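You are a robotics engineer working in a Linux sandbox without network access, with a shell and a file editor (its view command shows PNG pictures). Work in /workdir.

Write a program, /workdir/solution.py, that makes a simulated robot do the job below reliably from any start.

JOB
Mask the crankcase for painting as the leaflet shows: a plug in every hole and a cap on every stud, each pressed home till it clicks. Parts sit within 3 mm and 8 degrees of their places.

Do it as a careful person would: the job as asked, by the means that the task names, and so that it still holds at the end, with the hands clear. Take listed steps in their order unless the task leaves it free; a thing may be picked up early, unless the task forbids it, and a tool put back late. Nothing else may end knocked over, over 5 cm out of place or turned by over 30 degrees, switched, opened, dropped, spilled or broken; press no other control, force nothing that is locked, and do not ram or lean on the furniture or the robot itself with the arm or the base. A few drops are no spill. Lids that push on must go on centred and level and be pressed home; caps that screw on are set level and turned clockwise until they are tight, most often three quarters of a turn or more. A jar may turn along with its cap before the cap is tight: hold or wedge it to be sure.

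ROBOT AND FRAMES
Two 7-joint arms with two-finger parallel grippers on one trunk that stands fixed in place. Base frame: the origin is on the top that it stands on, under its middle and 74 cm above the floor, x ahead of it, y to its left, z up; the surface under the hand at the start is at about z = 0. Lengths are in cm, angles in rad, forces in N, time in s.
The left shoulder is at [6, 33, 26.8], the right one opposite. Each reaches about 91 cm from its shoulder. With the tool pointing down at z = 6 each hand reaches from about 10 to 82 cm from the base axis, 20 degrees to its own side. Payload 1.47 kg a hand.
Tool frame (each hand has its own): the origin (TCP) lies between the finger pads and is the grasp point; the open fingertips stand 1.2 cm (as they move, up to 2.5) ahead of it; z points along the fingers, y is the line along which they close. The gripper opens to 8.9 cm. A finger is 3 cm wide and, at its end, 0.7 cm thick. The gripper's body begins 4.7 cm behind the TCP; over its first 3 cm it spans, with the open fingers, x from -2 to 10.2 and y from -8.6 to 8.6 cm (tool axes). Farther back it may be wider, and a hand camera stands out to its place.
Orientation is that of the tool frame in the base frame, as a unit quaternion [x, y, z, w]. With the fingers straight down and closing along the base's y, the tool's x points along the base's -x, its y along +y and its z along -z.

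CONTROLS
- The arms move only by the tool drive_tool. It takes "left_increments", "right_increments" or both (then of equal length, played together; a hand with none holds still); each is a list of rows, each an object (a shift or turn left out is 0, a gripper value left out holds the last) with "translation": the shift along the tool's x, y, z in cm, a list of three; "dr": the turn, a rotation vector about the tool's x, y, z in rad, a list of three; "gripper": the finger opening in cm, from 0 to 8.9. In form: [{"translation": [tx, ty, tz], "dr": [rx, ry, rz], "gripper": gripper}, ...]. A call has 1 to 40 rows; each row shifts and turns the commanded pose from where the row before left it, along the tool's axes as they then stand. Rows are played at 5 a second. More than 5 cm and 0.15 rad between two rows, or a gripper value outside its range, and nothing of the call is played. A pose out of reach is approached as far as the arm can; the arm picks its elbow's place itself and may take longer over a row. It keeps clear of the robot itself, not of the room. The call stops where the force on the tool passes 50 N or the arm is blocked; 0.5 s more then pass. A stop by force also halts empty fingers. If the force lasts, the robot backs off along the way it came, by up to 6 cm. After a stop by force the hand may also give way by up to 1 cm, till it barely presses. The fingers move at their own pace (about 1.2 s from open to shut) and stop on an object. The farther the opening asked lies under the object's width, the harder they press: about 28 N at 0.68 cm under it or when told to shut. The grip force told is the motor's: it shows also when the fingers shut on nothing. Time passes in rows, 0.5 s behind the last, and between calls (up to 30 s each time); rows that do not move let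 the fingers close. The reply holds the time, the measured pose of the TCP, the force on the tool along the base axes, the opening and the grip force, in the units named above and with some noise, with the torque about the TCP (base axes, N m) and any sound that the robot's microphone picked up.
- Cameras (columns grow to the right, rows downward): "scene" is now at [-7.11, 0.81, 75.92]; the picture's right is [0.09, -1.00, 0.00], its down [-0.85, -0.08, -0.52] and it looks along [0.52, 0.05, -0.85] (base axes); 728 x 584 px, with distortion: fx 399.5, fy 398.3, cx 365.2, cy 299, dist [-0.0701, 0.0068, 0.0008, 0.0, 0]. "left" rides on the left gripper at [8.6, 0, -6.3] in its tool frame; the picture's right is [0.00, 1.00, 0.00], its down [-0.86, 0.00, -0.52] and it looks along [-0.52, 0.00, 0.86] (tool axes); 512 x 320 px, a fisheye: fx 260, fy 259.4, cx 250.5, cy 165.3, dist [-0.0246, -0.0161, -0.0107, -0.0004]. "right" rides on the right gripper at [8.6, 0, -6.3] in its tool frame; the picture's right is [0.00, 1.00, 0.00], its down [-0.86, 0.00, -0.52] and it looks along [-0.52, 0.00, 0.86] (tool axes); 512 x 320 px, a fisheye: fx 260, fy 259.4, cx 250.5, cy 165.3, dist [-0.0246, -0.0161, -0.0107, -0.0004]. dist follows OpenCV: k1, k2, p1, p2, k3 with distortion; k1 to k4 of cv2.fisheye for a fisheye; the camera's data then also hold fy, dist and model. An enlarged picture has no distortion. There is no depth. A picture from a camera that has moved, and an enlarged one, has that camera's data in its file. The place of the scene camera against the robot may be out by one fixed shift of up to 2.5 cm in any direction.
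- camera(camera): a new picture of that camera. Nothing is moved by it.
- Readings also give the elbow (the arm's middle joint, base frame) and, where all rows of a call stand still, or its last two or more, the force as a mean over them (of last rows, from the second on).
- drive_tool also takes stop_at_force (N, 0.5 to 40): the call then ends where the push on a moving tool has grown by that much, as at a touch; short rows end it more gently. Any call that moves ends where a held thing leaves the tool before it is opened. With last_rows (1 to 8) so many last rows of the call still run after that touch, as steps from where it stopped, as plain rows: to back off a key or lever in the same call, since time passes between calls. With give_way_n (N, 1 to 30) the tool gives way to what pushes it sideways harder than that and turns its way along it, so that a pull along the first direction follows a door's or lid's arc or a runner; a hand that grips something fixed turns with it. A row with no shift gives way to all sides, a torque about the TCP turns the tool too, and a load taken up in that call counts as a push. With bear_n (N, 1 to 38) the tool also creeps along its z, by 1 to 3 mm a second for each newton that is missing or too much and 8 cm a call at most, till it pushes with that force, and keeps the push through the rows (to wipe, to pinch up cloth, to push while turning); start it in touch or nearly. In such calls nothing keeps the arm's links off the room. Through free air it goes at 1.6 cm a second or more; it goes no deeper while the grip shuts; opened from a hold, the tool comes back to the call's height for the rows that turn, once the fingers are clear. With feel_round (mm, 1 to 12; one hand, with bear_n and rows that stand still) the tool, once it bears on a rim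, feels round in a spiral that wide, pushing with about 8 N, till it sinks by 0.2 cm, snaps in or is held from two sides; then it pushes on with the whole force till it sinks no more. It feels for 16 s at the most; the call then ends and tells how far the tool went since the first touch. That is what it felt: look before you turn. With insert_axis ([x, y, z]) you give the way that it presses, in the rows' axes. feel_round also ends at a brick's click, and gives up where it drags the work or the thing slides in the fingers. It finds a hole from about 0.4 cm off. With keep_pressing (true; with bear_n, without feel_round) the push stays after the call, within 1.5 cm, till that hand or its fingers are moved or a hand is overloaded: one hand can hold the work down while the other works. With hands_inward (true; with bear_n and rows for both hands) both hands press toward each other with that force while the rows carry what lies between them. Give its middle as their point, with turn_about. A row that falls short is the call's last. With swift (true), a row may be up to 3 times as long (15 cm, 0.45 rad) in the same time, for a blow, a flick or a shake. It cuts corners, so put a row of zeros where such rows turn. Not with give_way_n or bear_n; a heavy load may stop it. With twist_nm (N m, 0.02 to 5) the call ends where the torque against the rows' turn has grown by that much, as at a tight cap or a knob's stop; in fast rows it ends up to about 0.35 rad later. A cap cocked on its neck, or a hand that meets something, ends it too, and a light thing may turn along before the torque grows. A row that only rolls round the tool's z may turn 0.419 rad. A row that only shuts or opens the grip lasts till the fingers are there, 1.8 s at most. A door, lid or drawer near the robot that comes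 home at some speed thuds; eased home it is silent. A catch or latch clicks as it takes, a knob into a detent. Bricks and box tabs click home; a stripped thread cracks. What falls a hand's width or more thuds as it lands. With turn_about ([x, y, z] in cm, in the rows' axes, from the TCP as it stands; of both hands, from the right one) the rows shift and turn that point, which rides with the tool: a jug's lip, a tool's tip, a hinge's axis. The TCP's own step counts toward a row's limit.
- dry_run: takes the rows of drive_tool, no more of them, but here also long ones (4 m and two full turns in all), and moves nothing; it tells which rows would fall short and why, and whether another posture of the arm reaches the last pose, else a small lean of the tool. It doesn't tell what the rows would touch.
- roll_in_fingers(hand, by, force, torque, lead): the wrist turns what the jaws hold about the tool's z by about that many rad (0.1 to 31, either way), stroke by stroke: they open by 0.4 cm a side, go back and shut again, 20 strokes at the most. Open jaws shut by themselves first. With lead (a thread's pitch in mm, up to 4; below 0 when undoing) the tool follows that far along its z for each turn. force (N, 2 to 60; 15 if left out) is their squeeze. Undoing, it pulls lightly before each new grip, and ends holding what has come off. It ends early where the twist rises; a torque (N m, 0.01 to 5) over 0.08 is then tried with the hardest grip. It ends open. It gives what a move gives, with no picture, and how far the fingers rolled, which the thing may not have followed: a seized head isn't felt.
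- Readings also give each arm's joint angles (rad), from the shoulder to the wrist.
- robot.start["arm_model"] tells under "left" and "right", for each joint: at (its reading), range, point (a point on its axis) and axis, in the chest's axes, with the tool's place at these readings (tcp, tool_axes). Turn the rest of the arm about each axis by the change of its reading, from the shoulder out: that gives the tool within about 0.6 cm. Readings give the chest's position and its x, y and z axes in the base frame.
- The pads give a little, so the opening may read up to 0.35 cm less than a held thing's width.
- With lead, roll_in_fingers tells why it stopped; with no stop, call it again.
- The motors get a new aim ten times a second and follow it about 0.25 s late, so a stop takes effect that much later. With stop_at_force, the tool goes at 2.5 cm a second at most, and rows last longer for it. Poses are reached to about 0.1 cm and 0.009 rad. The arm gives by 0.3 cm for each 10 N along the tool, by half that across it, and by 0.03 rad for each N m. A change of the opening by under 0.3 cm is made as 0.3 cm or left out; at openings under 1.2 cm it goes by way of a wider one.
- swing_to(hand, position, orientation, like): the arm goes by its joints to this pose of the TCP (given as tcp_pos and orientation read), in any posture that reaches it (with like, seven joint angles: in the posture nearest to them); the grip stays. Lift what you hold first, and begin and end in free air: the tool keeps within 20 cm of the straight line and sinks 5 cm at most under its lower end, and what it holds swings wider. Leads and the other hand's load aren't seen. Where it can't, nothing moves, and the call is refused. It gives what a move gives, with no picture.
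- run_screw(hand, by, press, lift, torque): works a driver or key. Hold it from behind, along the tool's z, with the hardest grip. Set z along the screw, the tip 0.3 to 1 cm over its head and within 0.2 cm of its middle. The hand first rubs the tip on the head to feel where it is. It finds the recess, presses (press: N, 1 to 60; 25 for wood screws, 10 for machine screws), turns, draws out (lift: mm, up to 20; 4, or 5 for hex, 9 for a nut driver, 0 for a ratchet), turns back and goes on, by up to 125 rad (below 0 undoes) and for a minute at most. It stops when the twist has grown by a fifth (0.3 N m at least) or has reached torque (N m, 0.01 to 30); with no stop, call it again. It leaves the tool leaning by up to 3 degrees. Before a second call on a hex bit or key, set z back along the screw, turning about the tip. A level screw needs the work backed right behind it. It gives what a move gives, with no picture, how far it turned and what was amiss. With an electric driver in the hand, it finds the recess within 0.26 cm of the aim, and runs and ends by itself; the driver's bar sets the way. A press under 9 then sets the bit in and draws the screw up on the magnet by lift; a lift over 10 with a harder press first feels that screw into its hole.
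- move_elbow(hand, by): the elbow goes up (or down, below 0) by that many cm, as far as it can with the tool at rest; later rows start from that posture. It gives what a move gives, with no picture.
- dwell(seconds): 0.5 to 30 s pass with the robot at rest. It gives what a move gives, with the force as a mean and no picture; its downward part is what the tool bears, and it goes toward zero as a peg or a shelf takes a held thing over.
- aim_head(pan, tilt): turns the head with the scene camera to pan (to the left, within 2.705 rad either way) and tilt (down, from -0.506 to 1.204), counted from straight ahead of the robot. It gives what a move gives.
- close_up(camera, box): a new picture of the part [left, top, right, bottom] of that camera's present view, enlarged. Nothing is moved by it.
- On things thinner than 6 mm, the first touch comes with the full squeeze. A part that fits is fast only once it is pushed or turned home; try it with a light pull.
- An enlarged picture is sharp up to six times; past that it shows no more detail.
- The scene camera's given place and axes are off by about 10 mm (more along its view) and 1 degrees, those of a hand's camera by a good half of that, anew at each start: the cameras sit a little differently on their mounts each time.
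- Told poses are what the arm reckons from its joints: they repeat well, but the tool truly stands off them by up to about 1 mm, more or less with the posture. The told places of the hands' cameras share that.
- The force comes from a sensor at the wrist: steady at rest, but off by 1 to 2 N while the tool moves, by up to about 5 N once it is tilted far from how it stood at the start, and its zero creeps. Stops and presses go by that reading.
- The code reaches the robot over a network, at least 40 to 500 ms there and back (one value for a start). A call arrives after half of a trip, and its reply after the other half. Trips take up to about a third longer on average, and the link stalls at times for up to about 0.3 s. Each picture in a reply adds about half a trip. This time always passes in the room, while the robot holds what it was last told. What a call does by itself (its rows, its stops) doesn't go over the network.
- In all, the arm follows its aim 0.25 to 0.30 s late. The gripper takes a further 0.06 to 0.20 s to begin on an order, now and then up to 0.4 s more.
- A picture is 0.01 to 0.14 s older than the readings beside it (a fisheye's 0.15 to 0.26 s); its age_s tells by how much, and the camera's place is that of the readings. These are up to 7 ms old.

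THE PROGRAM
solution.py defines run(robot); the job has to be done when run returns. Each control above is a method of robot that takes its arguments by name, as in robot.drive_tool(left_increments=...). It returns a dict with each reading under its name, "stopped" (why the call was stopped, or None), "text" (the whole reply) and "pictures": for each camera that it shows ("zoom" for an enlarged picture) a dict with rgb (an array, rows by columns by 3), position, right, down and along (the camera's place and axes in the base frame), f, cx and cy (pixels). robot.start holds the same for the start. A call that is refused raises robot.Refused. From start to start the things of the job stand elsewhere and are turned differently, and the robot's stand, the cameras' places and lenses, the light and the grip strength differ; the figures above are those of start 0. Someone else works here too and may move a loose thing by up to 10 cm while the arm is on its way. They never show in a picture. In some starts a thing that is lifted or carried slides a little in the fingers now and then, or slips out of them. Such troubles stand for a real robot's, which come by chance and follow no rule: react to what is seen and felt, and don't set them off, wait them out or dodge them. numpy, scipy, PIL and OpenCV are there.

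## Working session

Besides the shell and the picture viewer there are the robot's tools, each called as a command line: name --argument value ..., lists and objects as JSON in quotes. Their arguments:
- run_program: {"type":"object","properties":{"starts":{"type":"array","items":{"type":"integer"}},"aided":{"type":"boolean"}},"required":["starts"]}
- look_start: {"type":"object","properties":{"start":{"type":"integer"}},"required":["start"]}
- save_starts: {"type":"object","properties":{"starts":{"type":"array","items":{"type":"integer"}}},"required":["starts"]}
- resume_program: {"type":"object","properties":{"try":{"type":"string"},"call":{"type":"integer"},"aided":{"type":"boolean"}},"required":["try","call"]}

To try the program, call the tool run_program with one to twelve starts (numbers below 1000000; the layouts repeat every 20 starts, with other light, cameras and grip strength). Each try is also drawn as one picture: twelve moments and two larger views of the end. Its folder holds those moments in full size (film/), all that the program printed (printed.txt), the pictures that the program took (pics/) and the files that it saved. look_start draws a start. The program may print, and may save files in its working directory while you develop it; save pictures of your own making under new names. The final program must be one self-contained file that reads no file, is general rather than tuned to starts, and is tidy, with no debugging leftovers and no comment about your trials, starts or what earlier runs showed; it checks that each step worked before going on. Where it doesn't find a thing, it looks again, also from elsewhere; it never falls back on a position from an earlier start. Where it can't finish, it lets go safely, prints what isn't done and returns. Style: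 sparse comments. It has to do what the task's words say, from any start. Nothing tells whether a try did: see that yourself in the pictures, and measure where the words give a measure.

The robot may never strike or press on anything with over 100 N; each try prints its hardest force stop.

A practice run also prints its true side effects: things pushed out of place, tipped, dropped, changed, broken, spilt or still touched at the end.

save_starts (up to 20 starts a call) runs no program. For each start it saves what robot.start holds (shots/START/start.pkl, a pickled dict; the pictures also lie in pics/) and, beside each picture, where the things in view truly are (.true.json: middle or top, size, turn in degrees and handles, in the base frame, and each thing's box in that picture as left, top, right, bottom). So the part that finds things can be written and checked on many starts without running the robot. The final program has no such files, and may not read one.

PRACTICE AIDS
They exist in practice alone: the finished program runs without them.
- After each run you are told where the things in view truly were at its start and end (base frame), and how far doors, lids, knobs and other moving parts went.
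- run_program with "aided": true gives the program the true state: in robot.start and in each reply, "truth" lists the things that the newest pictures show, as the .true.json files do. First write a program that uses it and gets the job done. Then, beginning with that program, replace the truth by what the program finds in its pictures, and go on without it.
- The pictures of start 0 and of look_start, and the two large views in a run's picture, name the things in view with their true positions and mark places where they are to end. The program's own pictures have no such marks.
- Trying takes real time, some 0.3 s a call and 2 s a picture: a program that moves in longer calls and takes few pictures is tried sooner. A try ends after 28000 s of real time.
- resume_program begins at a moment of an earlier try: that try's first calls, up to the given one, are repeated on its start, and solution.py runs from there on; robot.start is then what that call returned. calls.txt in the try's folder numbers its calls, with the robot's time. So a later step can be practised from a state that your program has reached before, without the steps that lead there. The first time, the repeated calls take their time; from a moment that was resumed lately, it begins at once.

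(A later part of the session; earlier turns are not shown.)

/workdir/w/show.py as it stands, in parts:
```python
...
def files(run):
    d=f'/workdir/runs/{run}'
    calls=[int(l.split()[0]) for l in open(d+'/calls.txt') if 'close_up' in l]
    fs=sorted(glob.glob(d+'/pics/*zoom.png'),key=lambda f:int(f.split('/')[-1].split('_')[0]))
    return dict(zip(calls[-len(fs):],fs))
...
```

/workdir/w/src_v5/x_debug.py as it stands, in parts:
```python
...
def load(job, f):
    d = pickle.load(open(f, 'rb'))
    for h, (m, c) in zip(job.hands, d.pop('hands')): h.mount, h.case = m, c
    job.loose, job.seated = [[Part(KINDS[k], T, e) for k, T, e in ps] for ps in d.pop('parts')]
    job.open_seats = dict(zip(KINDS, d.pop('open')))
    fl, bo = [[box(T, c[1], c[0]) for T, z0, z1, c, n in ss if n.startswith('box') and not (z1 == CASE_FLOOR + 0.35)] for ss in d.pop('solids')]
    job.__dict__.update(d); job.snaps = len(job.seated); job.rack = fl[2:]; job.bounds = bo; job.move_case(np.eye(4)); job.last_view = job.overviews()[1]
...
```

run_program --starts '[78,79,80,81,82,83,84,85,86,87,88,89]'

```text
start 78: the program ran to its end; ended at 1201 s after 884 calls; force stops 0; side effects: none; picture: runs/030_start78/film.png
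truly, at the start (base frame, cm): small plug middle [26.5, 31.2, 1.9], turned -148.0 degrees; small plug middle [42.1, 14.4, 1.9], turned 174.0 degrees; small plug middle [31.6, 33.7, 1.9], turned 12.0 degrees; small plug middle [32.0, 18.5, 2.6], turned -90.0 degrees; small plug middle [36.3, 34.9, 1.2], turned 102.0 degrees; small plug middle [43.2, 1.2, 1.9], turned -4.0 degrees; small plug middle [28.0, 27.0, 1.9], turned 164.0 degrees; small plug middle [45.8, 7.3, 1.9], turned -70.0 degrees; medium plug middle [45.9, 21.8, 2.6], turned -157.0 degrees; medium plug middle [43.4, 27.6, 2.6], turned -19.0 degrees; large plug middle [36.2, -18.8, 2.6], turned 103.0 degrees; large plug middle [30.8, -37.0, 2.6], turned -80.0 degrees; wide plug middle [30.0, -27.9, 2.6], turned 89.0 degrees; stud cap middle [43.5, -10.1, 2.0], turned 123.0 degrees; stud cap middle [43.1, -39.1, 1.4], turned -90.0 degrees; stud cap middle [46.8, -11.8, 2.0], turned -85.0 degrees
truly, at the end (base frame, cm): small plug middle [39.0, -8.6, 5.2], turned -116.0 degrees; small plug middle [35.5, -14.4, 5.2], turned -68.0 degrees; small plug middle [24.9, 3.6, 5.2], turned 64.0 degrees; small plug middle [40.3, 3.6, 5.2], turned -87.0 degrees; small plug middle [26.0, -8.6, 5.2], turned -82.0 degrees; small plug middle [29.6, -14.4, 5.2], turned -27.0 degrees; small plug middle [28.7, 10.3, 5.2], turned 27.0 degrees; small plug middle [36.4, 10.3, 5.2], turned 78.0 degrees; medium plug middle [28.7, -5.0, 5.3], turned 158.0 degrees; medium plug middle [35.1, -10.4, 5.3], turned -80.0 degrees; large plug middle [34.7, -5.0, 5.3], turned 118.0 degrees; large plug middle [30.3, -10.2, 5.3], turned -5.0 degrees; wide plug middle [32.6, 3.6, 5.3], turned 149.0 degrees; stud cap middle [29.0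, 6.2, 6.1], turned 131.0 degrees; stud cap middle [28.9, 1.1, 6.1], turned -52.0 degrees; stud cap middle [36.2, 6.2, 6.1], turned 119.0 degrees
Every plug and cap is home.

start 79: the program ran to its end; ended at 1454 s after 1020 calls; force stops 0; side effects: none; picture: runs/030_start79/film.png
truly, at the start (base frame, cm): small plug middle [46.3, 21.4, 1.9], turned -23.0 degrees; small plug middle [48.7, 13.8, 1.9], turned -52.0 degrees; small plug middle [38.5, 24.1, 1.9], turned -23.0 degrees; small plug middle [36.1, 9.7, 1.9], turned -7.0 degrees; small plug middle [45.1, 28.4, 1.9], turned -167.0 degrees; small plug middle [51.8, 1.7, 1.9], turned -51.0 degrees; small plug middle [34.6, 25.0, 1.9], turned -100.0 degrees; small plug middle [51.5, -5.7, 1.9], turned -160.0 degrees; medium plug middle [40.6, 28.0, 2.6], turned 178.0 degrees; medium plug middle [50.3, 20.6, 2.6], turned 149.0 degrees; large plug middle [33.5, -27.5, 2.6], turned -90.0 degrees; large plug middle [43.7, -36.5, 2.6], turned -92.0 degrees; wide plug middle [47.7, -30.0, 2.6], turned -22.0 degrees; stud cap middle [45.3, -23.1, 1.9], turned -137.0 degrees; stud cap middle [34.2, -40.0, 1.9], turned -105.0 degrees; stud cap middle [51.4, -9.7, 1.9], turned -142.0 degrees
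truly, at the end (base frame, cm): small plug middle [31.1, -13.6, 5.2], turned -86.0 degrees; small plug middle [29.9, -1.4, 5.2], turned 65.0 degrees; small plug middle [45.3, -1.3, 5.2], turned 97.0 degrees; small plug middle [40.5, -19.3, 5.2], turned -21.0 degrees; small plug middle [44.1, -13.5, 5.2], turned -117.0 degrees; small plug middle [41.4, 5.3, 5.2], turned 176.0 degrees; small plug middle [34.6, -19.3, 5.2], turned -25.0 degrees; small plug middle [33.7, 5.3, 5.2], turned 105.0 degrees; medium plug middle [40.2, -15.3, 5.3], turned 116.0 degrees; medium plug middle [33.8, -9.9, 5.3], turned 104.0 degrees; large plug middle [35.4, -15.1, 5.3], turned -60.0 degrees; large plug middle [39.8, -9.9, 5.3], turned -47.0 degrees; wide plug middle [37.6, -1.3, 5.3], turned 23.0 degrees; stud cap middle [34.0, -3.9, 6.1], turned 154.0 degrees; stud cap middle [41.2, -3.9, 6.1], turned -12.0 degrees; stud cap middle [34.0, 1.2, 6.1], turned 114.0 degrees
Trying again: it is not where it seemed to be
Trying again: stopped (left hand): the held thing left the tool; the commanded pose is now the measured one
Trying again: the stud cap does not find its seat
Every plug and cap is home.

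start 80: the program ran to its end; ended at 1164 s after 872 calls; force stops 0; side effects: none; picture: runs/030_start80/film.png
truly, at the start (base frame, cm): small plug middle [50.5, 29.2, 1.9], turned -125.0 degrees; small plug middle [40.6, 19.3, 1.9], turned 118.0 degrees; small plug middle [43.2, 38.2, 1.9], turned -157.0 degrees; small plug middle [37.0, 23.5, 2.6], turned -90.0 degrees; small plug middle [46.2, 31.9, 1.9], turned -145.0 degrees; small plug middle [50.3, 16.7, 1.9], turned -65.0 degrees; small plug middle [49.9, 38.7, 1.9], turned -172.0 degrees; small plug middle [48.6, 10.5, 1.9], turned 146.0 degrees; medium plug middle [41.2, 32.7, 2.6], turned 59.0 degrees; medium plug middle [33.2, 38.5, 2.6], turned 61.0 degrees; large plug middle [35.4, -14.2, 2.6], turned -80.0 degrees; large plug middle [31.5, -20.9, 2.6], turned -46.0 degrees; wide plug middle [39.4, -34.4, 2.1], turned 37.0 degrees; stud cap middle [50.3, -7.3, 1.9], turned -113.0 degrees; stud cap middle [42.6, -26.2, 1.9], turned 166.0 degrees; stud cap middle [48.9, 5.0, 1.9], turned 128.0 degrees
truly, at the end (base frame, cm): small plug middle [33.7, 15.3, 5.2], turned 5.0 degrees; small plug middle [41.4, 15.3, 5.2], turned 174.0 degrees; small plug middle [44.0, -3.6, 5.2], turned -36.0 degrees; small plug middle [45.2, 8.6, 5.2], turned -114.0 degrees; small plug middle [31.0, -3.6, 5.2], turned -161.0 degrees; small plug middle [34.6, -9.4, 5.2], turned -3.0 degrees; small plug middle [29.8, 8.6, 5.2], turned 55.0 degrees; small plug middle [40.5, -9.4, 5.2], turned -49.0 degrees; medium plug middle [33.7, 0.0, 5.3], turned 15.0 degrees; medium plug middle [40.1, -5.4, 5.3], turned 1.0 degrees; large plug middle [39.7, 0.0, 5.3], turned -80.0 degrees; large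 plug middle [35.3, -5.2, 5.3], turned -32.0 degrees; wide plug middle [37.5, 8.6, 5.3], turned 128.0 degrees; stud cap middle [33.9, 6.1, 6.1], turned 107.0 degrees; stud cap middle [41.2, 6.1, 6.1], turned -55.0 degrees; stud cap middle [33.9, 11.1, 6.1], turned -165.0 degrees
Every plug and cap is home.

start 81: the program ran to its end; ended at 1541 s after 947 calls; force stops 0; side effects: none; picture: runs/030_start81/film.png
truly, at the start (base frame, cm): small plug middle [31.8, 28.6, 1.9], turned 36.0 degrees; small plug middle [27.1, 9.9, 1.9], turned 24.0 degrees; small plug middle [41.3, 21.4, 1.9], turned 96.0 degrees; small plug middle [32.3, 9.7, 1.9], turned -24.0 degrees; small plug middle [32.8, 22.5, 1.9], turned 85.0 degrees; small plug middle [43.4, -19.4, 1.9], turned 3.0 degrees; small plug middle [45.2, 17.0, 1.9], turned -150.0 degrees; small plug middle [45.6, 10.9, 1.9], turned -166.0 degrees; medium plug middle [27.7, 26.1, 2.6], turned -45.0 degrees; medium plug middle [42.3, 26.1, 2.6], turned -132.0 degrees; large plug middle [28.5, -27.5, 2.6], turned -90.0 degrees; large plug middle [39.3, -32.1, 2.6], turned -61.0 degrees; wide plug middle [44.1, -38.8, 2.6], turned 177.0 degrees; stud cap middle [34.2, -28.2, 2.0], turned -161.0 degrees; stud cap middle [35.5, -46.0, 0.8], turned -70.0 degrees; stud cap middle [42.6, -25.2, 2.0], turned 158.0 degrees
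truly, at the end (base frame, cm): small plug middle [39.1, -13.6, 5.2], turned -117.0 degrees; small plug middle [28.7, 5.3, 5.2], turned 79.0 degrees; small plug middle [24.8, -1.4, 5.2], turned 66.0 degrees; small plug middle [35.5, -19.4, 5.2], turned -42.0 degrees; small plug middle [26.1, -13.6, 5.2], turned -26.0 degrees; small plug middle [36.4, 5.3, 5.2], turned 162.0 degrees; small plug middle [29.6, -19.4, 5.2], turned -6.0 degrees; small plug middle [40.2, -1.4, 5.2], turned 115.0 degrees; medium plug middle [35.2, -15.4, 5.3], turned -45.0 degrees; medium plug middle [28.8, -10.0, 5.3], turned 168.0 degrees; large plug middle [30.4, -15.2, 5.3], turned -75.0 degrees; large plug middle [34.8, -10.0, 5.3], turned -16.0 degrees; wide plug middle [32.5, -1.4, 5.3], turned -123.0 degrees; stud cap middle [36.1, 1.2, 6.1], turned 116.0 degrees; stud cap middle [36.2, -3.9, 6.1], turned -41.0 degrees; stud cap middle [28.9, 1.1, 6.1], turned 141.0 degrees
Every plug and cap is home.

start 82: the program ran to its end; ended at 1653 s after 943 calls; force stops 0; side effects: none; picture: runs/030_start82/film.png
truly, at the start (base frame, cm): small plug middle [29.9, 30.8, 1.9], turned 155.0 degrees; small plug middle [43.9, 4.7, 1.9], turned 126.0 degrees; small plug middle [30.6, 27.5, 1.9], turned -148.0 degrees; small plug middle [44.0, 9.9, 1.9], turned -63.0 degrees; small plug middle [42.5, 26.5, 1.9], turned -170.0 degrees; small plug middle [45.4, -5.0, 1.9], turned -103.0 degrees; small plug middle [45.8, 34.1, 1.9], turned -35.0 degrees; small plug middle [26.2, 14.7, 1.9], turned -53.0 degrees; medium plug middle [26.6, 27.0, 2.6], turned 166.0 degrees; medium plug middle [37.7, 36.1, 1.1], turned -177.0 degrees; large plug middle [29.9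, -20.5, 2.6], turned -19.0 degrees; large plug middle [45.3, -35.7, 2.6], turned 173.0 degrees; wide plug middle [37.6, -40.7, 1.4], turned -61.0 degrees; stud cap middle [34.4, -22.7, 1.9], turned 107.0 degrees; stud cap middle [37.4, -34.6, 1.9], turned 93.0 degrees; stud cap middle [46.5, -23.1, 1.9], turned -106.0 degrees
truly, at the end (base frame, cm): small plug middle [39.1, -8.6, 5.2], turned 76.0 degrees; small plug middle [35.5, -14.4, 5.2], turned -65.0 degrees; small plug middle [24.9, 3.6, 5.2], turned 64.0 degrees; small plug middle [36.4, 10.3, 5.2], turned 177.0 degrees; small plug middle [40.3, 3.6, 5.2], turned 116.0 degrees; small plug middle [29.6, -14.4, 5.2], turned 1.0 degrees; small plug middle [26.1, -8.6, 5.2], turned -24.0 degrees; small plug middle [28.7, 10.3, 5.2], turned 4.0 degrees; medium plug middle [28.8, -5.0, 5.3], turned 122.0 degrees; medium plug middle [35.2, -10.4, 5.3], turned -161.0 degrees; large plug middle [30.4, -10.2, 5.3], turned -4.0 degrees; large plug middle [34.8, -5.0, 5.3], turned -142.0 degrees; wide plug middle [32.6, 3.6, 5.3], turned 14.0 degrees; stud cap middle [29.0, 6.2, 6.1], turned 59.0 degrees; stud cap middle [36.2, 1.1, 6.1], turned 78.0 degrees; stud cap middle [36.2, 6.2, 6.1], turned -49.0 degrees
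Every plug and cap is home.

start 83: the program ran to its end; ended at 1368 s after 933 calls; force stops 0; side effects: none; picture: runs/030_start83/film.png
truly, at the start (base frame, cm): small plug middle [26.9, 32.6, 1.9], turned -15.0 degrees; small plug middle [38.3, 15.0, 1.9], turned -38.0 degrees; small plug middle [47.1, 29.3, 1.9], turned 148.0 degrees; small plug middle [32.0, 18.5, 2.6], turned -90.0 degrees; small plug middle [42.8, 26.8, 1.9], turned -79.0 degrees; small plug middle [26.8, 15.4, 1.9], turned -53.0 degrees; small plug middle [39.0, 29.6, 1.9], turned 25.0 degrees; small plug middle [45.5, -8.5, 1.9], turned -75.0 degrees; medium plug middle [30.6, 30.4, 2.6], turned -70.0 degrees; medium plug middle [45.0, 33.3, 2.6], turned -120.0 degrees; large plug middle [30.8, -19.3, 2.6], turned -145.0 degrees; large plug middle [41.0, -26.3, 2.6], turned -85.0 degrees; wide plug middle [31.1, -39.7, 2.0], turned -15.0 degrees; stud cap middle [45.6, -12.2, 2.0], turned -142.0 degrees; stud cap middle [38.2, -31.1, 2.0], turned 39.0 degrees; stud cap middle [46.8, -3.7, 2.0], turned -131.0 degrees
truly, at the end (base frame, cm): small plug middle [26.1, -8.6, 5.2], turned -21.0 degrees; small plug middle [29.6, -14.4, 5.2], turned -47.0 degrees; small plug middle [39.1, -8.6, 5.2], turned 81.0 degrees; small plug middle [40.3, 3.6, 5.2], turned -94.0 degrees; small plug middle [28.7, 10.3, 5.2], turned 9.0 degrees; small plug middle [36.4, 10.3, 5.2], turned 154.0 degrees; small plug middle [24.9, 3.6, 5.2], turned 64.0 degrees; small plug middle [35.5, -14.4, 5.2], turned -26.0 degrees; medium plug middle [28.8, -5.0, 5.3], turned -130.0 degrees; medium plug middle [35.2, -10.4, 5.3], turned 179.0 degrees; large plug middle [30.4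, -10.2, 5.3], turned -130.0 degrees; large plug middle [34.8, -5.0, 5.3], turned -40.0 degrees; wide plug middle [32.6, 3.6, 5.3], turned 75.0 degrees; stud cap middle [29.0, 6.1, 6.1], turned 53.0 degrees; stud cap middle [29.0, 1.1, 6.1], turned 155.0 degrees; stud cap middle [36.2, 6.1, 6.1], turned -73.0 degrees
Trying again: the small plug has been moved
Every plug and cap is home.

start 84: the program ran to its end; ended at 1515 s after 989 calls; force stops 0; side effects: none; picture: runs/030_start84/film.png
truly, at the start (base frame, cm): small plug middle [44.9, 21.5, 1.9], turned 10.0 degrees; small plug middle [33.0, 13.5, 2.6], turned -90.0 degrees; small plug middle [50.4, 33.0, 0.7], turned -76.0 degrees; small plug middle [35.6, 9.2, 1.9], turned 20.0 degrees; small plug middle [57.9, 17.4, 0.7], turned -38.0 degrees; small plug middle [41.0, 10.3, 1.9], turned 129.0 degrees; small plug middle [44.7, 26.7, 1.9], turned 161.0 degrees; small plug middle [41.0, 13.5, 2.6], turned -114.0 degrees; medium plug middle [34.9, 23.7, 2.6], turned 36.0 degrees; medium plug middle [40.8, 20.9, 2.6], turned 13.0 degrees; large plug middle [48.7, -24.0, 2.6], turned 70.0 degrees; large plug middle [39.6, -39.5, 2.6], turned -161.0 degrees; wide plug middle [47.3, -31.3, 2.6], turned -4.0 degrees; stud cap middle [48.4, -6.9, 2.0], turned 17.0 degrees; stud cap middle [34.8, -41.7, 2.0], turned 33.0 degrees; stud cap middle [48.3, -15.5, 2.0], turned 32.0 degrees
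truly, at the end (base frame, cm): small plug middle [29.9, -1.4, 5.2], turned 68.0 degrees; small plug middle [45.3, -1.4, 5.2], turned -118.0 degrees; small plug middle [34.6, -19.4, 5.2], turned -163.0 degrees; small plug middle [41.4, 5.3, 5.2], turned 178.0 degrees; small plug middle [40.5, -19.4, 5.2], turned -61.0 degrees; small plug middle [33.7, 5.3, 5.2], turned 139.0 degrees; small plug middle [31.1, -13.6, 5.2], turned 76.0 degrees; small plug middle [44.1, -13.6, 5.2], turned -149.0 degrees; medium plug middle [40.2, -15.4, 5.3], turned -8.0 degrees; medium plug middle [33.8, -10.0, 5.3], turned -33.0 degrees; large plug middle [39.8, -10.0, 5.3], turned 85.0 degrees; large plug middle [35.4, -15.2, 5.3], turned -117.0 degrees; wide plug middle [37.6, -1.4, 5.3], turned 41.0 degrees; stud cap middle [41.2, 1.1, 6.1], turned -47.0 degrees; stud cap middle [34.0, -3.9, 6.1], turned 84.0 degrees; stud cap middle [33.9, 1.1, 6.1], turned -170.0 degrees
Trying again: the stud cap has been moved
Every plug and cap is home.

start 85: the program ran to its end; ended at 1682 s after 907 calls; force stops 0; side effects: none; picture: runs/030_start85/film.png
truly, at the start (base frame, cm): small plug middle [36.6, 33.6, 1.9], turned 75.0 degrees; small plug middle [44.7, 1.6, 1.9], turned 34.0 degrees; small plug middle [44.3, 22.5, 1.9], turned -77.0 degrees; small plug middle [28.1, 14.9, 1.9], turned -159.0 degrees; small plug middle [28.4, 30.8, 1.9], turned -9.0 degrees; small plug middle [44.5, -4.4, 1.9], turned -169.0 degrees; small plug middle [32.0, 32.2, 1.9], turned 28.0 degrees; small plug middle [44.8, 12.3, 1.9], turned 25.0 degrees; medium plug middle [41.6, 33.1, 2.6], turned -78.0 degrees; medium plug middle [45.8, 27.2, 2.6], turned -123.0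 degrees; large plug middle [28.5, -22.5, 2.6], turned -90.0 degrees; large plug middle [35.7, -24.3, 2.6], turned 63.0 degrees; wide plug middle [42.8, -34.6, 2.6], turned 13.0 degrees; stud cap middle [32.7, -18.1, 2.0], turned 33.0 degrees; stud cap middle [45.5, -29.1, 2.0], turned 36.0 degrees; stud cap middle [43.4, -18.2, 2.0], turned 60.0 degrees
truly, at the end (base frame, cm): small plug middle [26.1, -8.6, 5.2], turned -4.0 degrees; small plug middle [28.7, 10.3, 5.2], turned 117.0 degrees; small plug middle [40.3, 3.6, 5.2], turned 97.0 degrees; small plug middle [36.4, 10.3, 5.2], turned 155.0 degrees; small plug middle [24.9, 3.6, 5.2], turned 86.0 degrees; small plug middle [35.5, -14.4, 5.2], turned -42.0 degrees; small plug middle [39.1, -8.6, 5.2], turned -97.0 degrees; small plug middle [29.6, -14.4, 5.2], turned -4.0 degrees; medium plug middle [35.2, -10.4, 5.3], turned -138.0 degrees; medium plug middle [28.8, -5.0, 5.3], turned 177.0 degrees; large plug middle [30.4, -10.2, 5.3], turned -45.0 degrees; large plug middle [34.8, -5.0, 5.3], turned 93.0 degrees; wide plug middle [32.6, 3.6, 5.3], turned 73.0 degrees; stud cap middle [36.2, 6.1, 6.1], turned -10.0 degrees; stud cap middle [29.0, 1.1, 6.1], turned 124.0 degrees; stud cap middle [29.0, 6.1, 6.1], turned 105.0 degrees
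Every plug and cap is home.

start 86: the program ran to its end; ended at 1393 s after 987 calls; force stops 0; side effects: none; picture: runs/030_start86/film.png
truly, at the start (base frame, cm): small plug middle [53.2, 31.5, 1.2], turned 0.0 degrees; small plug middle [43.8, 14.7, 1.9], turned 68.0 degrees; small plug middle [37.8, 33.1, 1.9], turned -130.0 degrees; small plug middle [49.1, 18.7, 1.9], turned -160.0 degrees; small plug middle [41.8, 26.3, 1.9], turned -10.0 degrees; small plug middle [49.9, 9.6, 1.9], turned -10.0 degrees; small plug middle [46.1, 26.3, 1.9], turned -102.0 degrees; small plug middle [36.4, 14.1, 1.9], turned -119.0 degrees; medium plug middle [35.1, 28.5, 2.6], turned 18.0 degrees; medium plug middle [31.7, 36.3, 1.1], turned -176.0 degrees; large plug middle [35.3, -20.7, 2.6], turned -179.0 degrees; large plug middle [40.6, -35.1, 2.6], turned 107.0 degrees; wide plug middle [42.1, -42.8, 1.4], turned 14.0 degrees; stud cap middle [48.7, -19.4, 2.0], turned -178.0 degrees; stud cap middle [49.0, -26.0, 2.0], turned 170.0 degrees; stud cap middle [49.3, -11.1, 2.0], turned -178.0 degrees
truly, at the end (base frame, cm): small plug middle [44.1, -8.5, 5.2], turned -29.0 degrees; small plug middle [33.7, 10.3, 5.2], turned 81.0 degrees; small plug middle [45.3, 3.7, 5.2], turned 95.0 degrees; small plug middle [34.6, -14.3, 5.2], turned 0.0 degrees; small plug middle [29.9, 3.6, 5.2], turned 63.0 degrees; small plug middle [40.5, -14.3, 5.2], turned -17.0 degrees; small plug middle [31.1, -8.6, 5.2], turned -2.0 degrees; small plug middle [41.4, 10.3, 5.2], turned 42.0 degrees; medium plug middle [33.8, -5.0, 5.3], turned -27.0 degrees; medium plug middle [40.2, -10.3, 5.3], turned 178.0 degrees; large plug middle [39.8,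 -4.9, 5.3], turned -179.0 degrees; large plug middle [35.4, -10.1, 5.3], turned 137.0 degrees; wide plug middle [37.6, 3.7, 5.3], turned 74.0 degrees; stud cap middle [41.2, 6.2, 6.1], turned -15.0 degrees; stud cap middle [34.0, 1.1, 6.1], turned 152.0 degrees; stud cap middle [34.0, 6.2, 6.1], turned -161.0 degrees
Trying again: the small plug has been moved
Every plug and cap is home.

start 87: the program ran to its end; ended at 1285 s after 881 calls; force stops 0; side effects: none; picture: runs/030_start87/film.png
truly, at the start (base frame, cm): small plug middle [34.3, 29.4, 1.9], turned 8.0 degrees; small plug middle [43.5, 3.4, 1.9], turned -105.0 degrees; small plug middle [46.8, 24.9, 1.9], turned 79.0 degrees; small plug middle [43.3, 18.5, 1.9], turned 75.0 degrees; small plug middle [26.9, 27.7, 1.9], turned -137.0 degrees; small plug middle [40.1, 14.8, 1.9], turned 27.0 degrees; small plug middle [36.8, 25.7, 1.9], turned 178.0 degrees; small plug middle [46.9, 3.7, 1.9], turned -26.0 degrees; medium plug middle [46.1, 30.3, 2.6], turned -94.0 degrees; medium plug middle [28.7, 36.5, 1.1], turned 23.0 degrees; large plug middle [36.3, -19.0, 2.6], turned 154.0 degrees; large plug middle [32.0, -32.5, 2.6], turned 65.0 degrees; wide plug middle [47.3, -35.2, 2.6], turned -150.0 degrees; stud cap middle [44.0, -3.5, 2.0], turned 130.0 degrees; stud cap middle [35.4, -42.4, 0.8], turned -87.0 degrees; stud cap middle [38.6, -23.9, 2.0], turned 151.0 degrees
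truly, at the end (base frame, cm): small plug middle [24.8, 3.6, 5.2], turned 65.0 degrees; small plug middle [35.5, -14.4, 5.2], turned -39.0 degrees; small plug middle [26.0, -8.6, 5.2], turned -22.0 degrees; small plug middle [28.7, 10.3, 5.2], turned 4.0 degrees; small plug middle [39.0, -8.6, 5.2], turned 106.0 degrees; small plug middle [36.4, 10.3, 5.2], turned 154.0 degrees; small plug middle [40.2, 3.6, 5.2], turned 94.0 degrees; small plug middle [29.6, -14.4, 5.2], turned -27.0 degrees; medium plug middle [65.9, 35.8, 1.1], turned -85.0 degrees; medium plug middle [35.1, -10.4, 5.3], turned 130.0 degrees; large plug middle [36.3, -19.0, 2.6], turned 154.0 degrees; large plug middle [32.0, -32.5, 2.6], turned 65.0 degrees; wide plug middle [47.3, -35.2, 2.6], turned -150.0 degrees; stud cap middle [43.9, -3.6, 1.9], turned -141.0 degrees; stud cap middle [35.4, -42.4, 0.8], turned -87.0 degrees; stud cap middle [38.5, -24.1, 1.9], turned -123.0 degrees
Trying again: stopped (left hand): the held thing left the tool; the commanded pose is now the measured one
Trying again: the medium plug is hemmed in
Trying again: the medium plug is hemmed in
Trying again: out of reach
Trying again: the medium plug is hemmed in
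Trying again: the medium plug is hemmed in
Trying again: out of reach
Trying again: the medium plug is hemmed in
Trying again: the medium plug is hemmed in
Trying again: out of reach
Trying again: the medium plug is hemmed in
Trying again: the medium plug is hemmed in
Trying again: out of reach
Trying again: the medium plug is hemmed in
Trying again: the medium plug is hemmed in
Trying again: out of reach
Not fitted: 1 x medium plug, 2 x large plug, 1 x wide plug, 4 x stud cap

start 88: the program ran to its end; ended at 1256 s after 854 calls; force stops 0; side effects: none; picture: runs/030_start88/film.png
truly, at the start (base frame, cm): small plug middle [53.4, 17.1, 1.2], turned -7.0 degrees; small plug middle [36.9, 4.4, 1.9], turned 131.0 degrees; small plug middle [47.9, 19.6, 1.9], turned 17.0 degrees; small plug middle [37.0, 8.5, 2.6], turned -90.0 degrees; small plug middle [37.0, 12.5, 2.6], turned -180.0 degrees; small plug middle [43.3, 4.8, 1.9], turned -2.0 degrees; small plug middle [33.9, 23.7, 1.9], turned -25.0 degrees; small plug middle [48.7, 0.8, 1.9], turned -6.0 degrees; medium plug middle [49.8, 10.3, 2.6], turned -55.0 degrees; medium plug middle [38.0, 22.8, 2.6], turned -146.0 degrees; large plug middle [31.0, -29.1, 2.6], turned 140.0 degrees; large plug middle [40.9, -37.7, 2.6], turned 163.0 degrees; wide plug middle [31.3, -42.8, 2.6], turned -82.0 degrees; stud cap middle [50.4, -29.2, 1.9], turned 32.0 degrees; stud cap middle [35.9, -50.6, 0.7], turned -88.0 degrees; stud cap middle [51.9, 1.1, 1.9], turned -2.0 degrees
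truly, at the end (base frame, cm): small plug middle [29.9, -6.4, 5.2], turned -127.0 degrees; small plug middle [41.4, 0.3, 5.2], turned 173.0 degrees; small plug middle [31.1, -18.6, 5.2], turned -25.0 degrees; small plug middle [45.3, -6.4, 5.2], turned -106.0 degrees; small plug middle [44.1, -18.6, 5.2], turned 144.0 degrees; small plug middle [40.5, -24.4, 5.2], turned -70.0 degrees; small plug middle [34.6, -24.4, 5.2], turned -158.0 degrees; small plug middle [33.7, 0.3, 5.2], turned 25.0 degrees; medium plug middle [40.2, -20.4, 5.3], turned -85.0 degrees; medium plug middle [33.8, -15.0, 5.3], turned 169.0 degrees; large plug middle [35.4, -20.2, 5.3], turned 155.0 degrees; large plug middle [39.8, -15.0, 5.3], turned -167.0 degrees; wide plug middle [37.6, -6.4, 5.3], turned -23.0 degrees; stud cap middle [41.2, -3.9, 6.1], turned 88.0 degrees; stud cap middle [41.2, -8.9, 6.1], turned 133.0 degrees; stud cap middle [33.9, -3.9, 6.1], turned 122.0 degrees
Every plug and cap is home.

start 89: the program ran to its end; ended at 1339 s after 985 calls; force stops 0; side effects: none; picture: runs/030_start89/film.png
truly, at the start (base frame, cm): small plug middle [28.9, 21.1, 1.9], turned 80.0 degrees; small plug middle [43.4, 7.4, 1.9], turned -21.0 degrees; small plug middle [44.9, 12.4, 1.9], turned -117.0 degrees; small plug middle [44.5, 3.6, 1.9], turned -2.0 degrees; small plug middle [31.1, 16.2, 1.9], turned 52.0 degrees; small plug middle [46.7, 8.5, 1.9], turned -138.0 degrees; small plug middle [35.7, 20.4, 1.9], turned -88.0 degrees; small plug middle [26.4, 4.7, 1.9], turned 79.0 degrees; medium plug middle [46.3, 18.2, 2.6], turned -25.0 degrees; medium plug middle [36.4, 15.8, 2.6], turned 94.0 degrees; large plug middle [44.0, -33.2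, 2.6], turned -52.0 degrees; large plug middle [30.9, -41.9, 2.6], turned 89.0 degrees; wide plug middle [29.2, -50.0, 1.5], turned -180.0 degrees; stud cap middle [46.1, -14.7, 2.0], turned 116.0 degrees; stud cap middle [35.7, -49.3, 0.8], turned -12.0 degrees; stud cap middle [31.6, -28.7, 2.0], turned 129.0 degrees
truly, at the end (base frame, cm): small plug middle [26.0, -18.6, 5.2], turned -48.0 degrees; small plug middle [36.4, 0.3, 5.2], turned 80.0 degrees; small plug middle [24.8, -6.4, 5.2], turned 90.0 degrees; small plug middle [35.5, -24.4, 5.2], turned -87.0 degrees; small plug middle [40.2, -6.4, 5.2], turned -20.0 degrees; small plug middle [28.7, 0.3, 5.2], turned 24.0 degrees; small plug middle [39.0, -18.6, 5.2], turned 105.0 degrees; small plug middle [29.6, -24.4, 5.2], turned -48.0 degrees; medium plug middle [35.1, -20.4, 5.3], turned -69.0 degrees; medium plug middle [28.7, -15.0, 5.3], turned 54.0 degrees; large plug middle [30.3, -20.2, 5.3], turned -37.0 degrees; large plug middle [34.7, -15.0, 5.3], turned 134.0 degrees; wide plug middle [32.5, -6.4, 5.3], turned -99.0 degrees; stud cap middle [36.1, -3.9, 6.1], turned 105.0 degrees; stud cap middle [36.1, -8.9, 6.1], turned -91.0 degrees; stud cap middle [28.9, -3.9, 6.1], turned 109.0 degrees
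Trying again: stopped (right hand): the held thing left the tool; the commanded pose is now the measured one
Every plug and cap is home.
```

View /workdir/runs/030_start87/film.png

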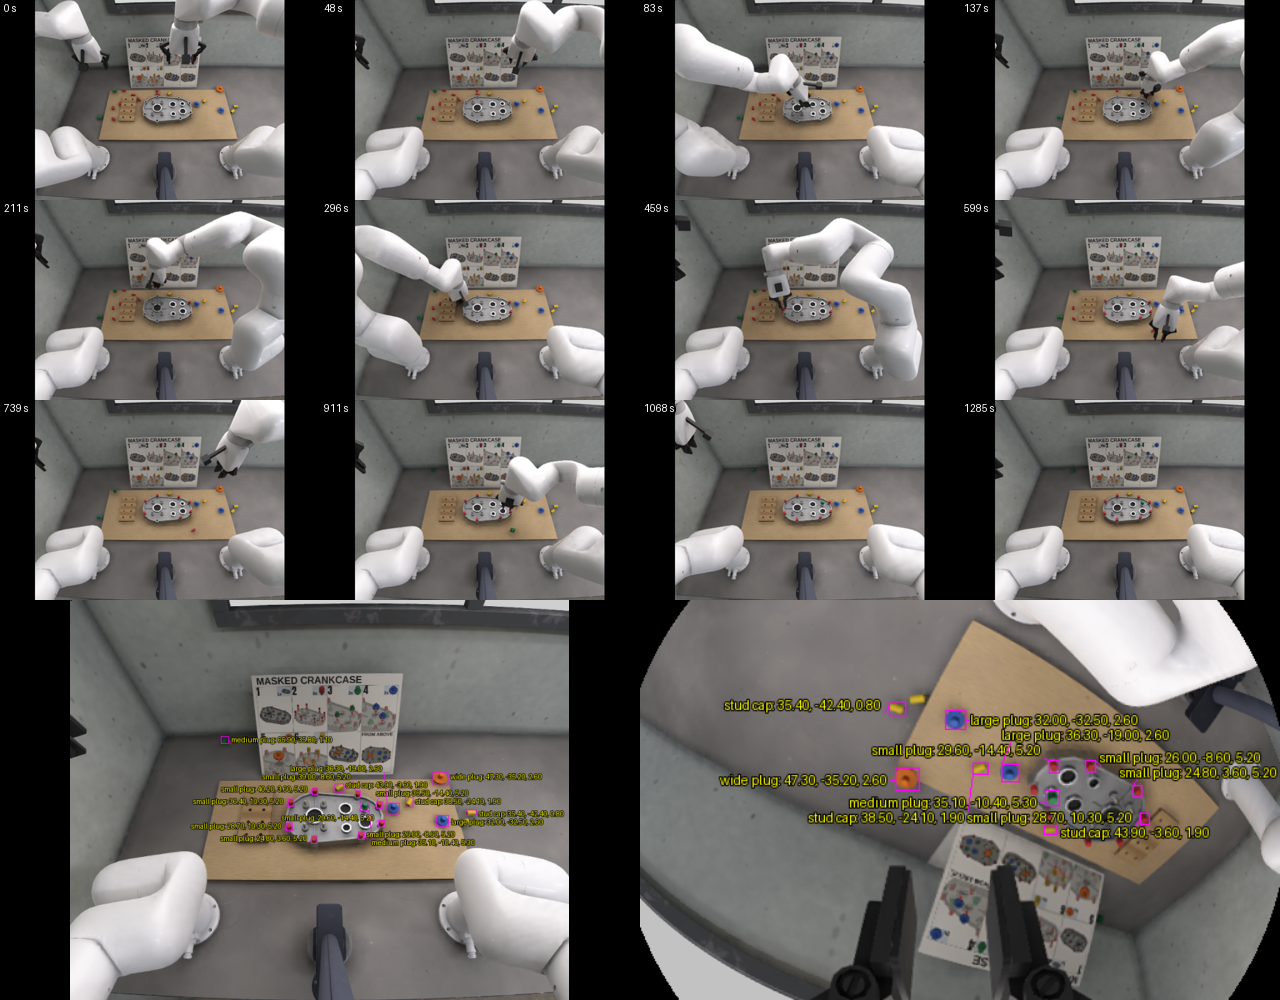

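```bash
cd /workdir/w; python3 - <<'E'
from show import *
F=files('030_start87')
for c in sorted(F):
    if c>430:
        d=json.load(open(F[c][:-4]+'.json')); print(c,np.round(d['position'],1),np.round(d['along'],2),round(d['f']))
        if c>640: break
E
cat room.py | head -40
```

```text
446 [-7.1  0.1 75.9] [ 0.52  0.01 -0.85] 1020
447 [-7.1  0.1 75.9] [ 0.52  0.01 -0.85] 968
448 [-7.1  0.1 75.9] [ 0.52  0.01 -0.85] 1006
452 [28.6 19.8 17. ] [ 0.37  0.37 -0.86] 389
457 [33.8 32.4 17.1] [-0.   -0.51 -0.86] 380
461 [36.2 35.8  7.3] [-0.74 -0.63 -0.24] 1372
483 [-7.1  0.1 75.9] [ 0.52  0.01 -0.85] 1020
484 [-7.1  0.1 75.9] [ 0.52  0.01 -0.85] 968
485 [-7.1  0.1 75.9] [ 0.52  0.01 -0.85] 1006
489 [35.6 21.2 17.1] [ 0.36  0.36 -0.86] 396
494 [40.8 34.  17. ] [-0.   -0.52 -0.86] 383
498 [43.8 31.  12.6] [-0.71 -0.12 -0.69] 1420
519 [ 19.5 -11.7  18.6] [ 0.52 -0.   -0.86] 447
523 [ 12.3 -13.7  16.9] [ 0.36  0.36 -0.86] 328
529 [ 21.2 -16.4  19.4] [-0.19  0.31 -0.93] 1288
552 [-7.1  0.1 75.9] [ 0.52  0.01 -0.85] 1020
553 [-7.1  0.1 75.9] [ 0.52  0.01 -0.85] 968
554 [-7.1  0.1 75.9] [ 0.52  0.01 -0.85] 1006
559 [48.2 27.6 18.8] [ 0.37  0.36 -0.86] 503
562 [38.6 32.  17. ] [ 0.37  0.36 -0.86] 378
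566 [41.9 23.  16.1] [ 0.26  0.45 -0.86] 1438
577 [-7.1  0.1 75.9] [ 0.52  0.01 -0.85] 1020
578 [-7.1  0.1 75.9] [ 0.52  0.01 -0.85] 968
579 [-7.1  0.1 75.9] [ 0.52  0.01 -0.85] 1006
584 [50.9 32.4 15. ] [ 0.59  0.59 -0.54] 535
590 [50.8 39.4 15.1] [ 0.59 -0.59 -0.55] 548
594 [-7.1  0.1 75.9] [ 0.52  0.01 -0.85] 1020
595 [-7.1  0.1 75.9] [ 0.52  0.01 -0.85] 968
596 [-7.1  0.1 75.9] [ 0.52  0.01 -0.85] 1006
600 [30.3 44.6 15.9] [ 0.36 -0.37 -0.86] 383
605 [35.6 32.  15.9] [-0.    0.51 -0.86] 395
610 [32.1 47.2 13.3] [-0.26 -0.54 -0.8 ] 1423
632 [ 19.3 -11.7  19. ] [ 0.52 -0.   -0.86] 450
638 [ 26.8 -19.7  17.4] [ 0.    0.51 -0.86] 337
645 [ 21.  -16.1  19.5] [-0.19  0.34 -0.92] 1243
from cam import *
import pickle
H=np.array([(7.7,0),(6.5,-12.2),(2.95,-18.02),(-2.95,-18.02),(-6.5,-12.2),(-7.7,0),(-3.85,6.668),(3.85,6.668),(0,0),(2.2,-8.6),(-2.2,-13.8),(2.6,-14),(-3.8,-8.6)])
RI=np.array([.44]*8+[2,1.43,1.43,.9,.9]); RO=np.array([.93]*8+[2.46,1.86,1.86,1.35,1.35])
def projd(v,X,R=None,p=None):
    R=v.R if R is None else R; p=v.p if p is None else p
    Y=(X-p)@R; n=Y[...,:2]/Y[...,2:]
    if 'dist' in v.d:
        k=v.d['dist']; r2=(n**2).sum(-1,keepdims=True); x,y=n[...,:1],n[...,1:]
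        n=n*(1+k[0]*r2+k[1]*r2**2)+np.concatenate([2*k[2]*x*y+k[3]*(r2+2*x*x),k[2]*(r2+2*y*y)+2*k[3]*x*y],-1)
        return n*[v.f,v.d['fy']]+v.c
    return n*v.f+v.c
def ortho(v,x0,x1,y0,y1,z,res,R=None,p=None):
    X,Y=np.meshgrid(np.arange(x0,x1,res),np.arange(y0,y1,res),indexing='ij')
    U=projd(v,np.stack([X,Y,X*0+z],-1),R,p).astype(np.float32)
    return cv2.remap(v.im,U[...,0],U[...,1],cv2.INTER_CUBIC)
def find(v):
    res=.15; o=ortho(v,10,70,-50,50,4.8,res).astype(np.float32).mean(2); o=cv2.GaussianBlur(o,(0,0),1)
    g=np.arange(-140,141)*res; X,Y=np.meshgrid(g,g,indexing='ij'); T=np.zeros_like(X,np.float32)
    for h,a,b in zip(H,RI,RO):
        d=np.hypot(X-h[0],Y-h[1]); T[d<b]=1/(b*b-a*a)*a; T[d<a]=-1/a
    r=cv2.filter2D(o,-1,T); i,j=np.unravel_index(r.argmax(),r.shape)
    return np.array([10+i*res,-50+j*res])
def refine(v,c):
    g=gaussian_filter(v.im.astype(float).mean(2),.6)
    a=np.linspace(0,2*np.pi,24,endpoint=False); E=np.stack([np.cos(a),np.sin(a),0*a],1)
    X=(np.c_[H,np.full(13,4.76)][:,None]+RI[:,None,None]*E).reshape(-1,3)+np.r_[c,0]; N=np.tile(E,(13,1))
    x=np.zeros(6)
    def P(x,X): return projd(v,X,Rot.from_rotvec(x[:3]).as_matrix()@v.R,v.p+x[3:])
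    for w in(.35,.25,.2):
        s=np.linspace(-w,w,21); U=P(x,X[:,None]+N[:,None]*s[:,None]); I=map_coordinates(g,[U[...,1],U[...,0]],order=3)
        b=np.gradient(I,axis=1).argmax(1); ok=(b>0)&(b<20); u=U[np.arange(len(b)),b]; n=U[:,-1]-U[:,0]; n/=np.linalg.norm(n,axis=1)[:,None]
        r=least_squares(lambda x:np.r_[((P(x,X)-u)*n).sum(1)[ok],x[:3]/.02*1,x[3:]/2*1],x,loss='soft_l1',f_scale=.5); x=r.x
    return Rot.from_rotvec(x[:3]).as_matrix()@v.R,v.p+x[3:],x,np.median(abs(r.fun))
if __name__=='__main__':
    ims=[];out={}
    for n in range(20):
        v=V(f'../shots/{n}/pics/000_scene'); c=find(v); c0=np.round((c-[32.5+1.7,-1.5+.3])/5)*5+[32.5,-1.5]
        v.p=v.p+np.r_[c0-c,0]
        R,p,x,e=refine(v,c0); print(n,c,c0,x,e); out[n]=(c0,R,p)
```

```bash
cd /workdir/w; python3 - <<'E'
from show import *
ims=[]
for n in range(20):
    im=cv2.imread(f'../shots/{n}/pics/000_scene.png'); cv2.putText(im,str(n),(5,40),0,1.3,(255,0,255),3); ims.append(cv2.resize(im,(400,320),interpolation=cv2.INTER_AREA))
cv2.imwrite('m.png',np.vstack([np.hstack(ims[i:i+5]) for i in range(0,20,5)]))
E
cat cover2.py
```

```text
from cover import *
RUNS=[('021_start25',5),('024_start33',13),('024_start28',8),('024_start31',11),('021_start20',0),('021_start29',9)]
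def go(a):
    seed,count=a; rng=np.random.default_rng(seed); run,n=RUNS[seed%len(RUNS)]; job=setup(run,n); out=[]
    allseated=job.seated
    for _ in range(count):
        kind=KINDS[rng.choice([0,0,1,2,3,4,4])]
        job.seated=[p for p in allseated if KINDS.index(p.kind)<=KINDS.index(kind)]
        zone=rng.choice(['near','near','on','board','table','rack'])
        for _ in range(100000):
            p=apply(job.board,np.r_[rng.uniform(-1,1,2)*(job.half+9),0]); c=case_outline(*apply(inverse(job.case),p)[:2])
            onb=(np.abs(apply(inverse(job.board),p)[:2])<job.half).all(); rd=job.rack[0].distance(p+Z*2)
            if not {'near':0<c<4,'on':c<0,'board':onb and c>4 and rd>3,'table':not onb,'rack':rd<3}[zone]: continue
            z=CASE_FLOOR if c<0 else RACK_TOP if rd<0 else BOARD_TOP if onb else 0
            tilt=kind.lying if kind in (SMALL,CAP) and rng.random()<.85 else rng.choice([0,kind.lying]) if kind not in (SMALL,CAP) else np.pi*(kind is SMALL or rng.random()<.5)
            T=kind.resting(np.r_[p[:2],z],tilt,heading(rng.uniform(0,7))); part=Part(kind,T,0.01); job.loose=[]
            if clearance(job.solids()+[cylinder(pose(h.points[0]),9,-30,8) for h in job.hands],apply(T,kind.surface)[None],np.zeros(len(kind.surface)))[0]>-0.02: break
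        else: continue
        hand=job.left if p[1]>14 else job.right; res=[]
        for h in (hand,job.other(hand)):
            res.append(trial(job,Part(kind,T.copy(),0.01),h))
            if 'NONE' not in res[-1] and 'INSPECT' not in res[-1]: break
        out.append((zone,kind.name,run,part.middle,round(np.degrees(tilt)),round(np.degrees(np.arctan2(T[1,2],T[0,2]))),round(c,1),res,T))
    return out
if __name__=='__main__':
    R=sum(Pool(2).map(go,[(s,int(sys.argv[2])) for s in range(int(sys.argv[1]),int(sys.argv[1])+6)],1),[])
    pickle.dump(R,open(f'cover_{sys.argv[1]}.pkl','wb'))
    import collections
    for k,v in sorted(collections.Counter((r[0],' / '.join(r[7])) for r in R).items()): print(k,v)
    for r in R:
        if len(r[7])>1 or 'unsure' in r[7][0]: print(*r[:8])
```

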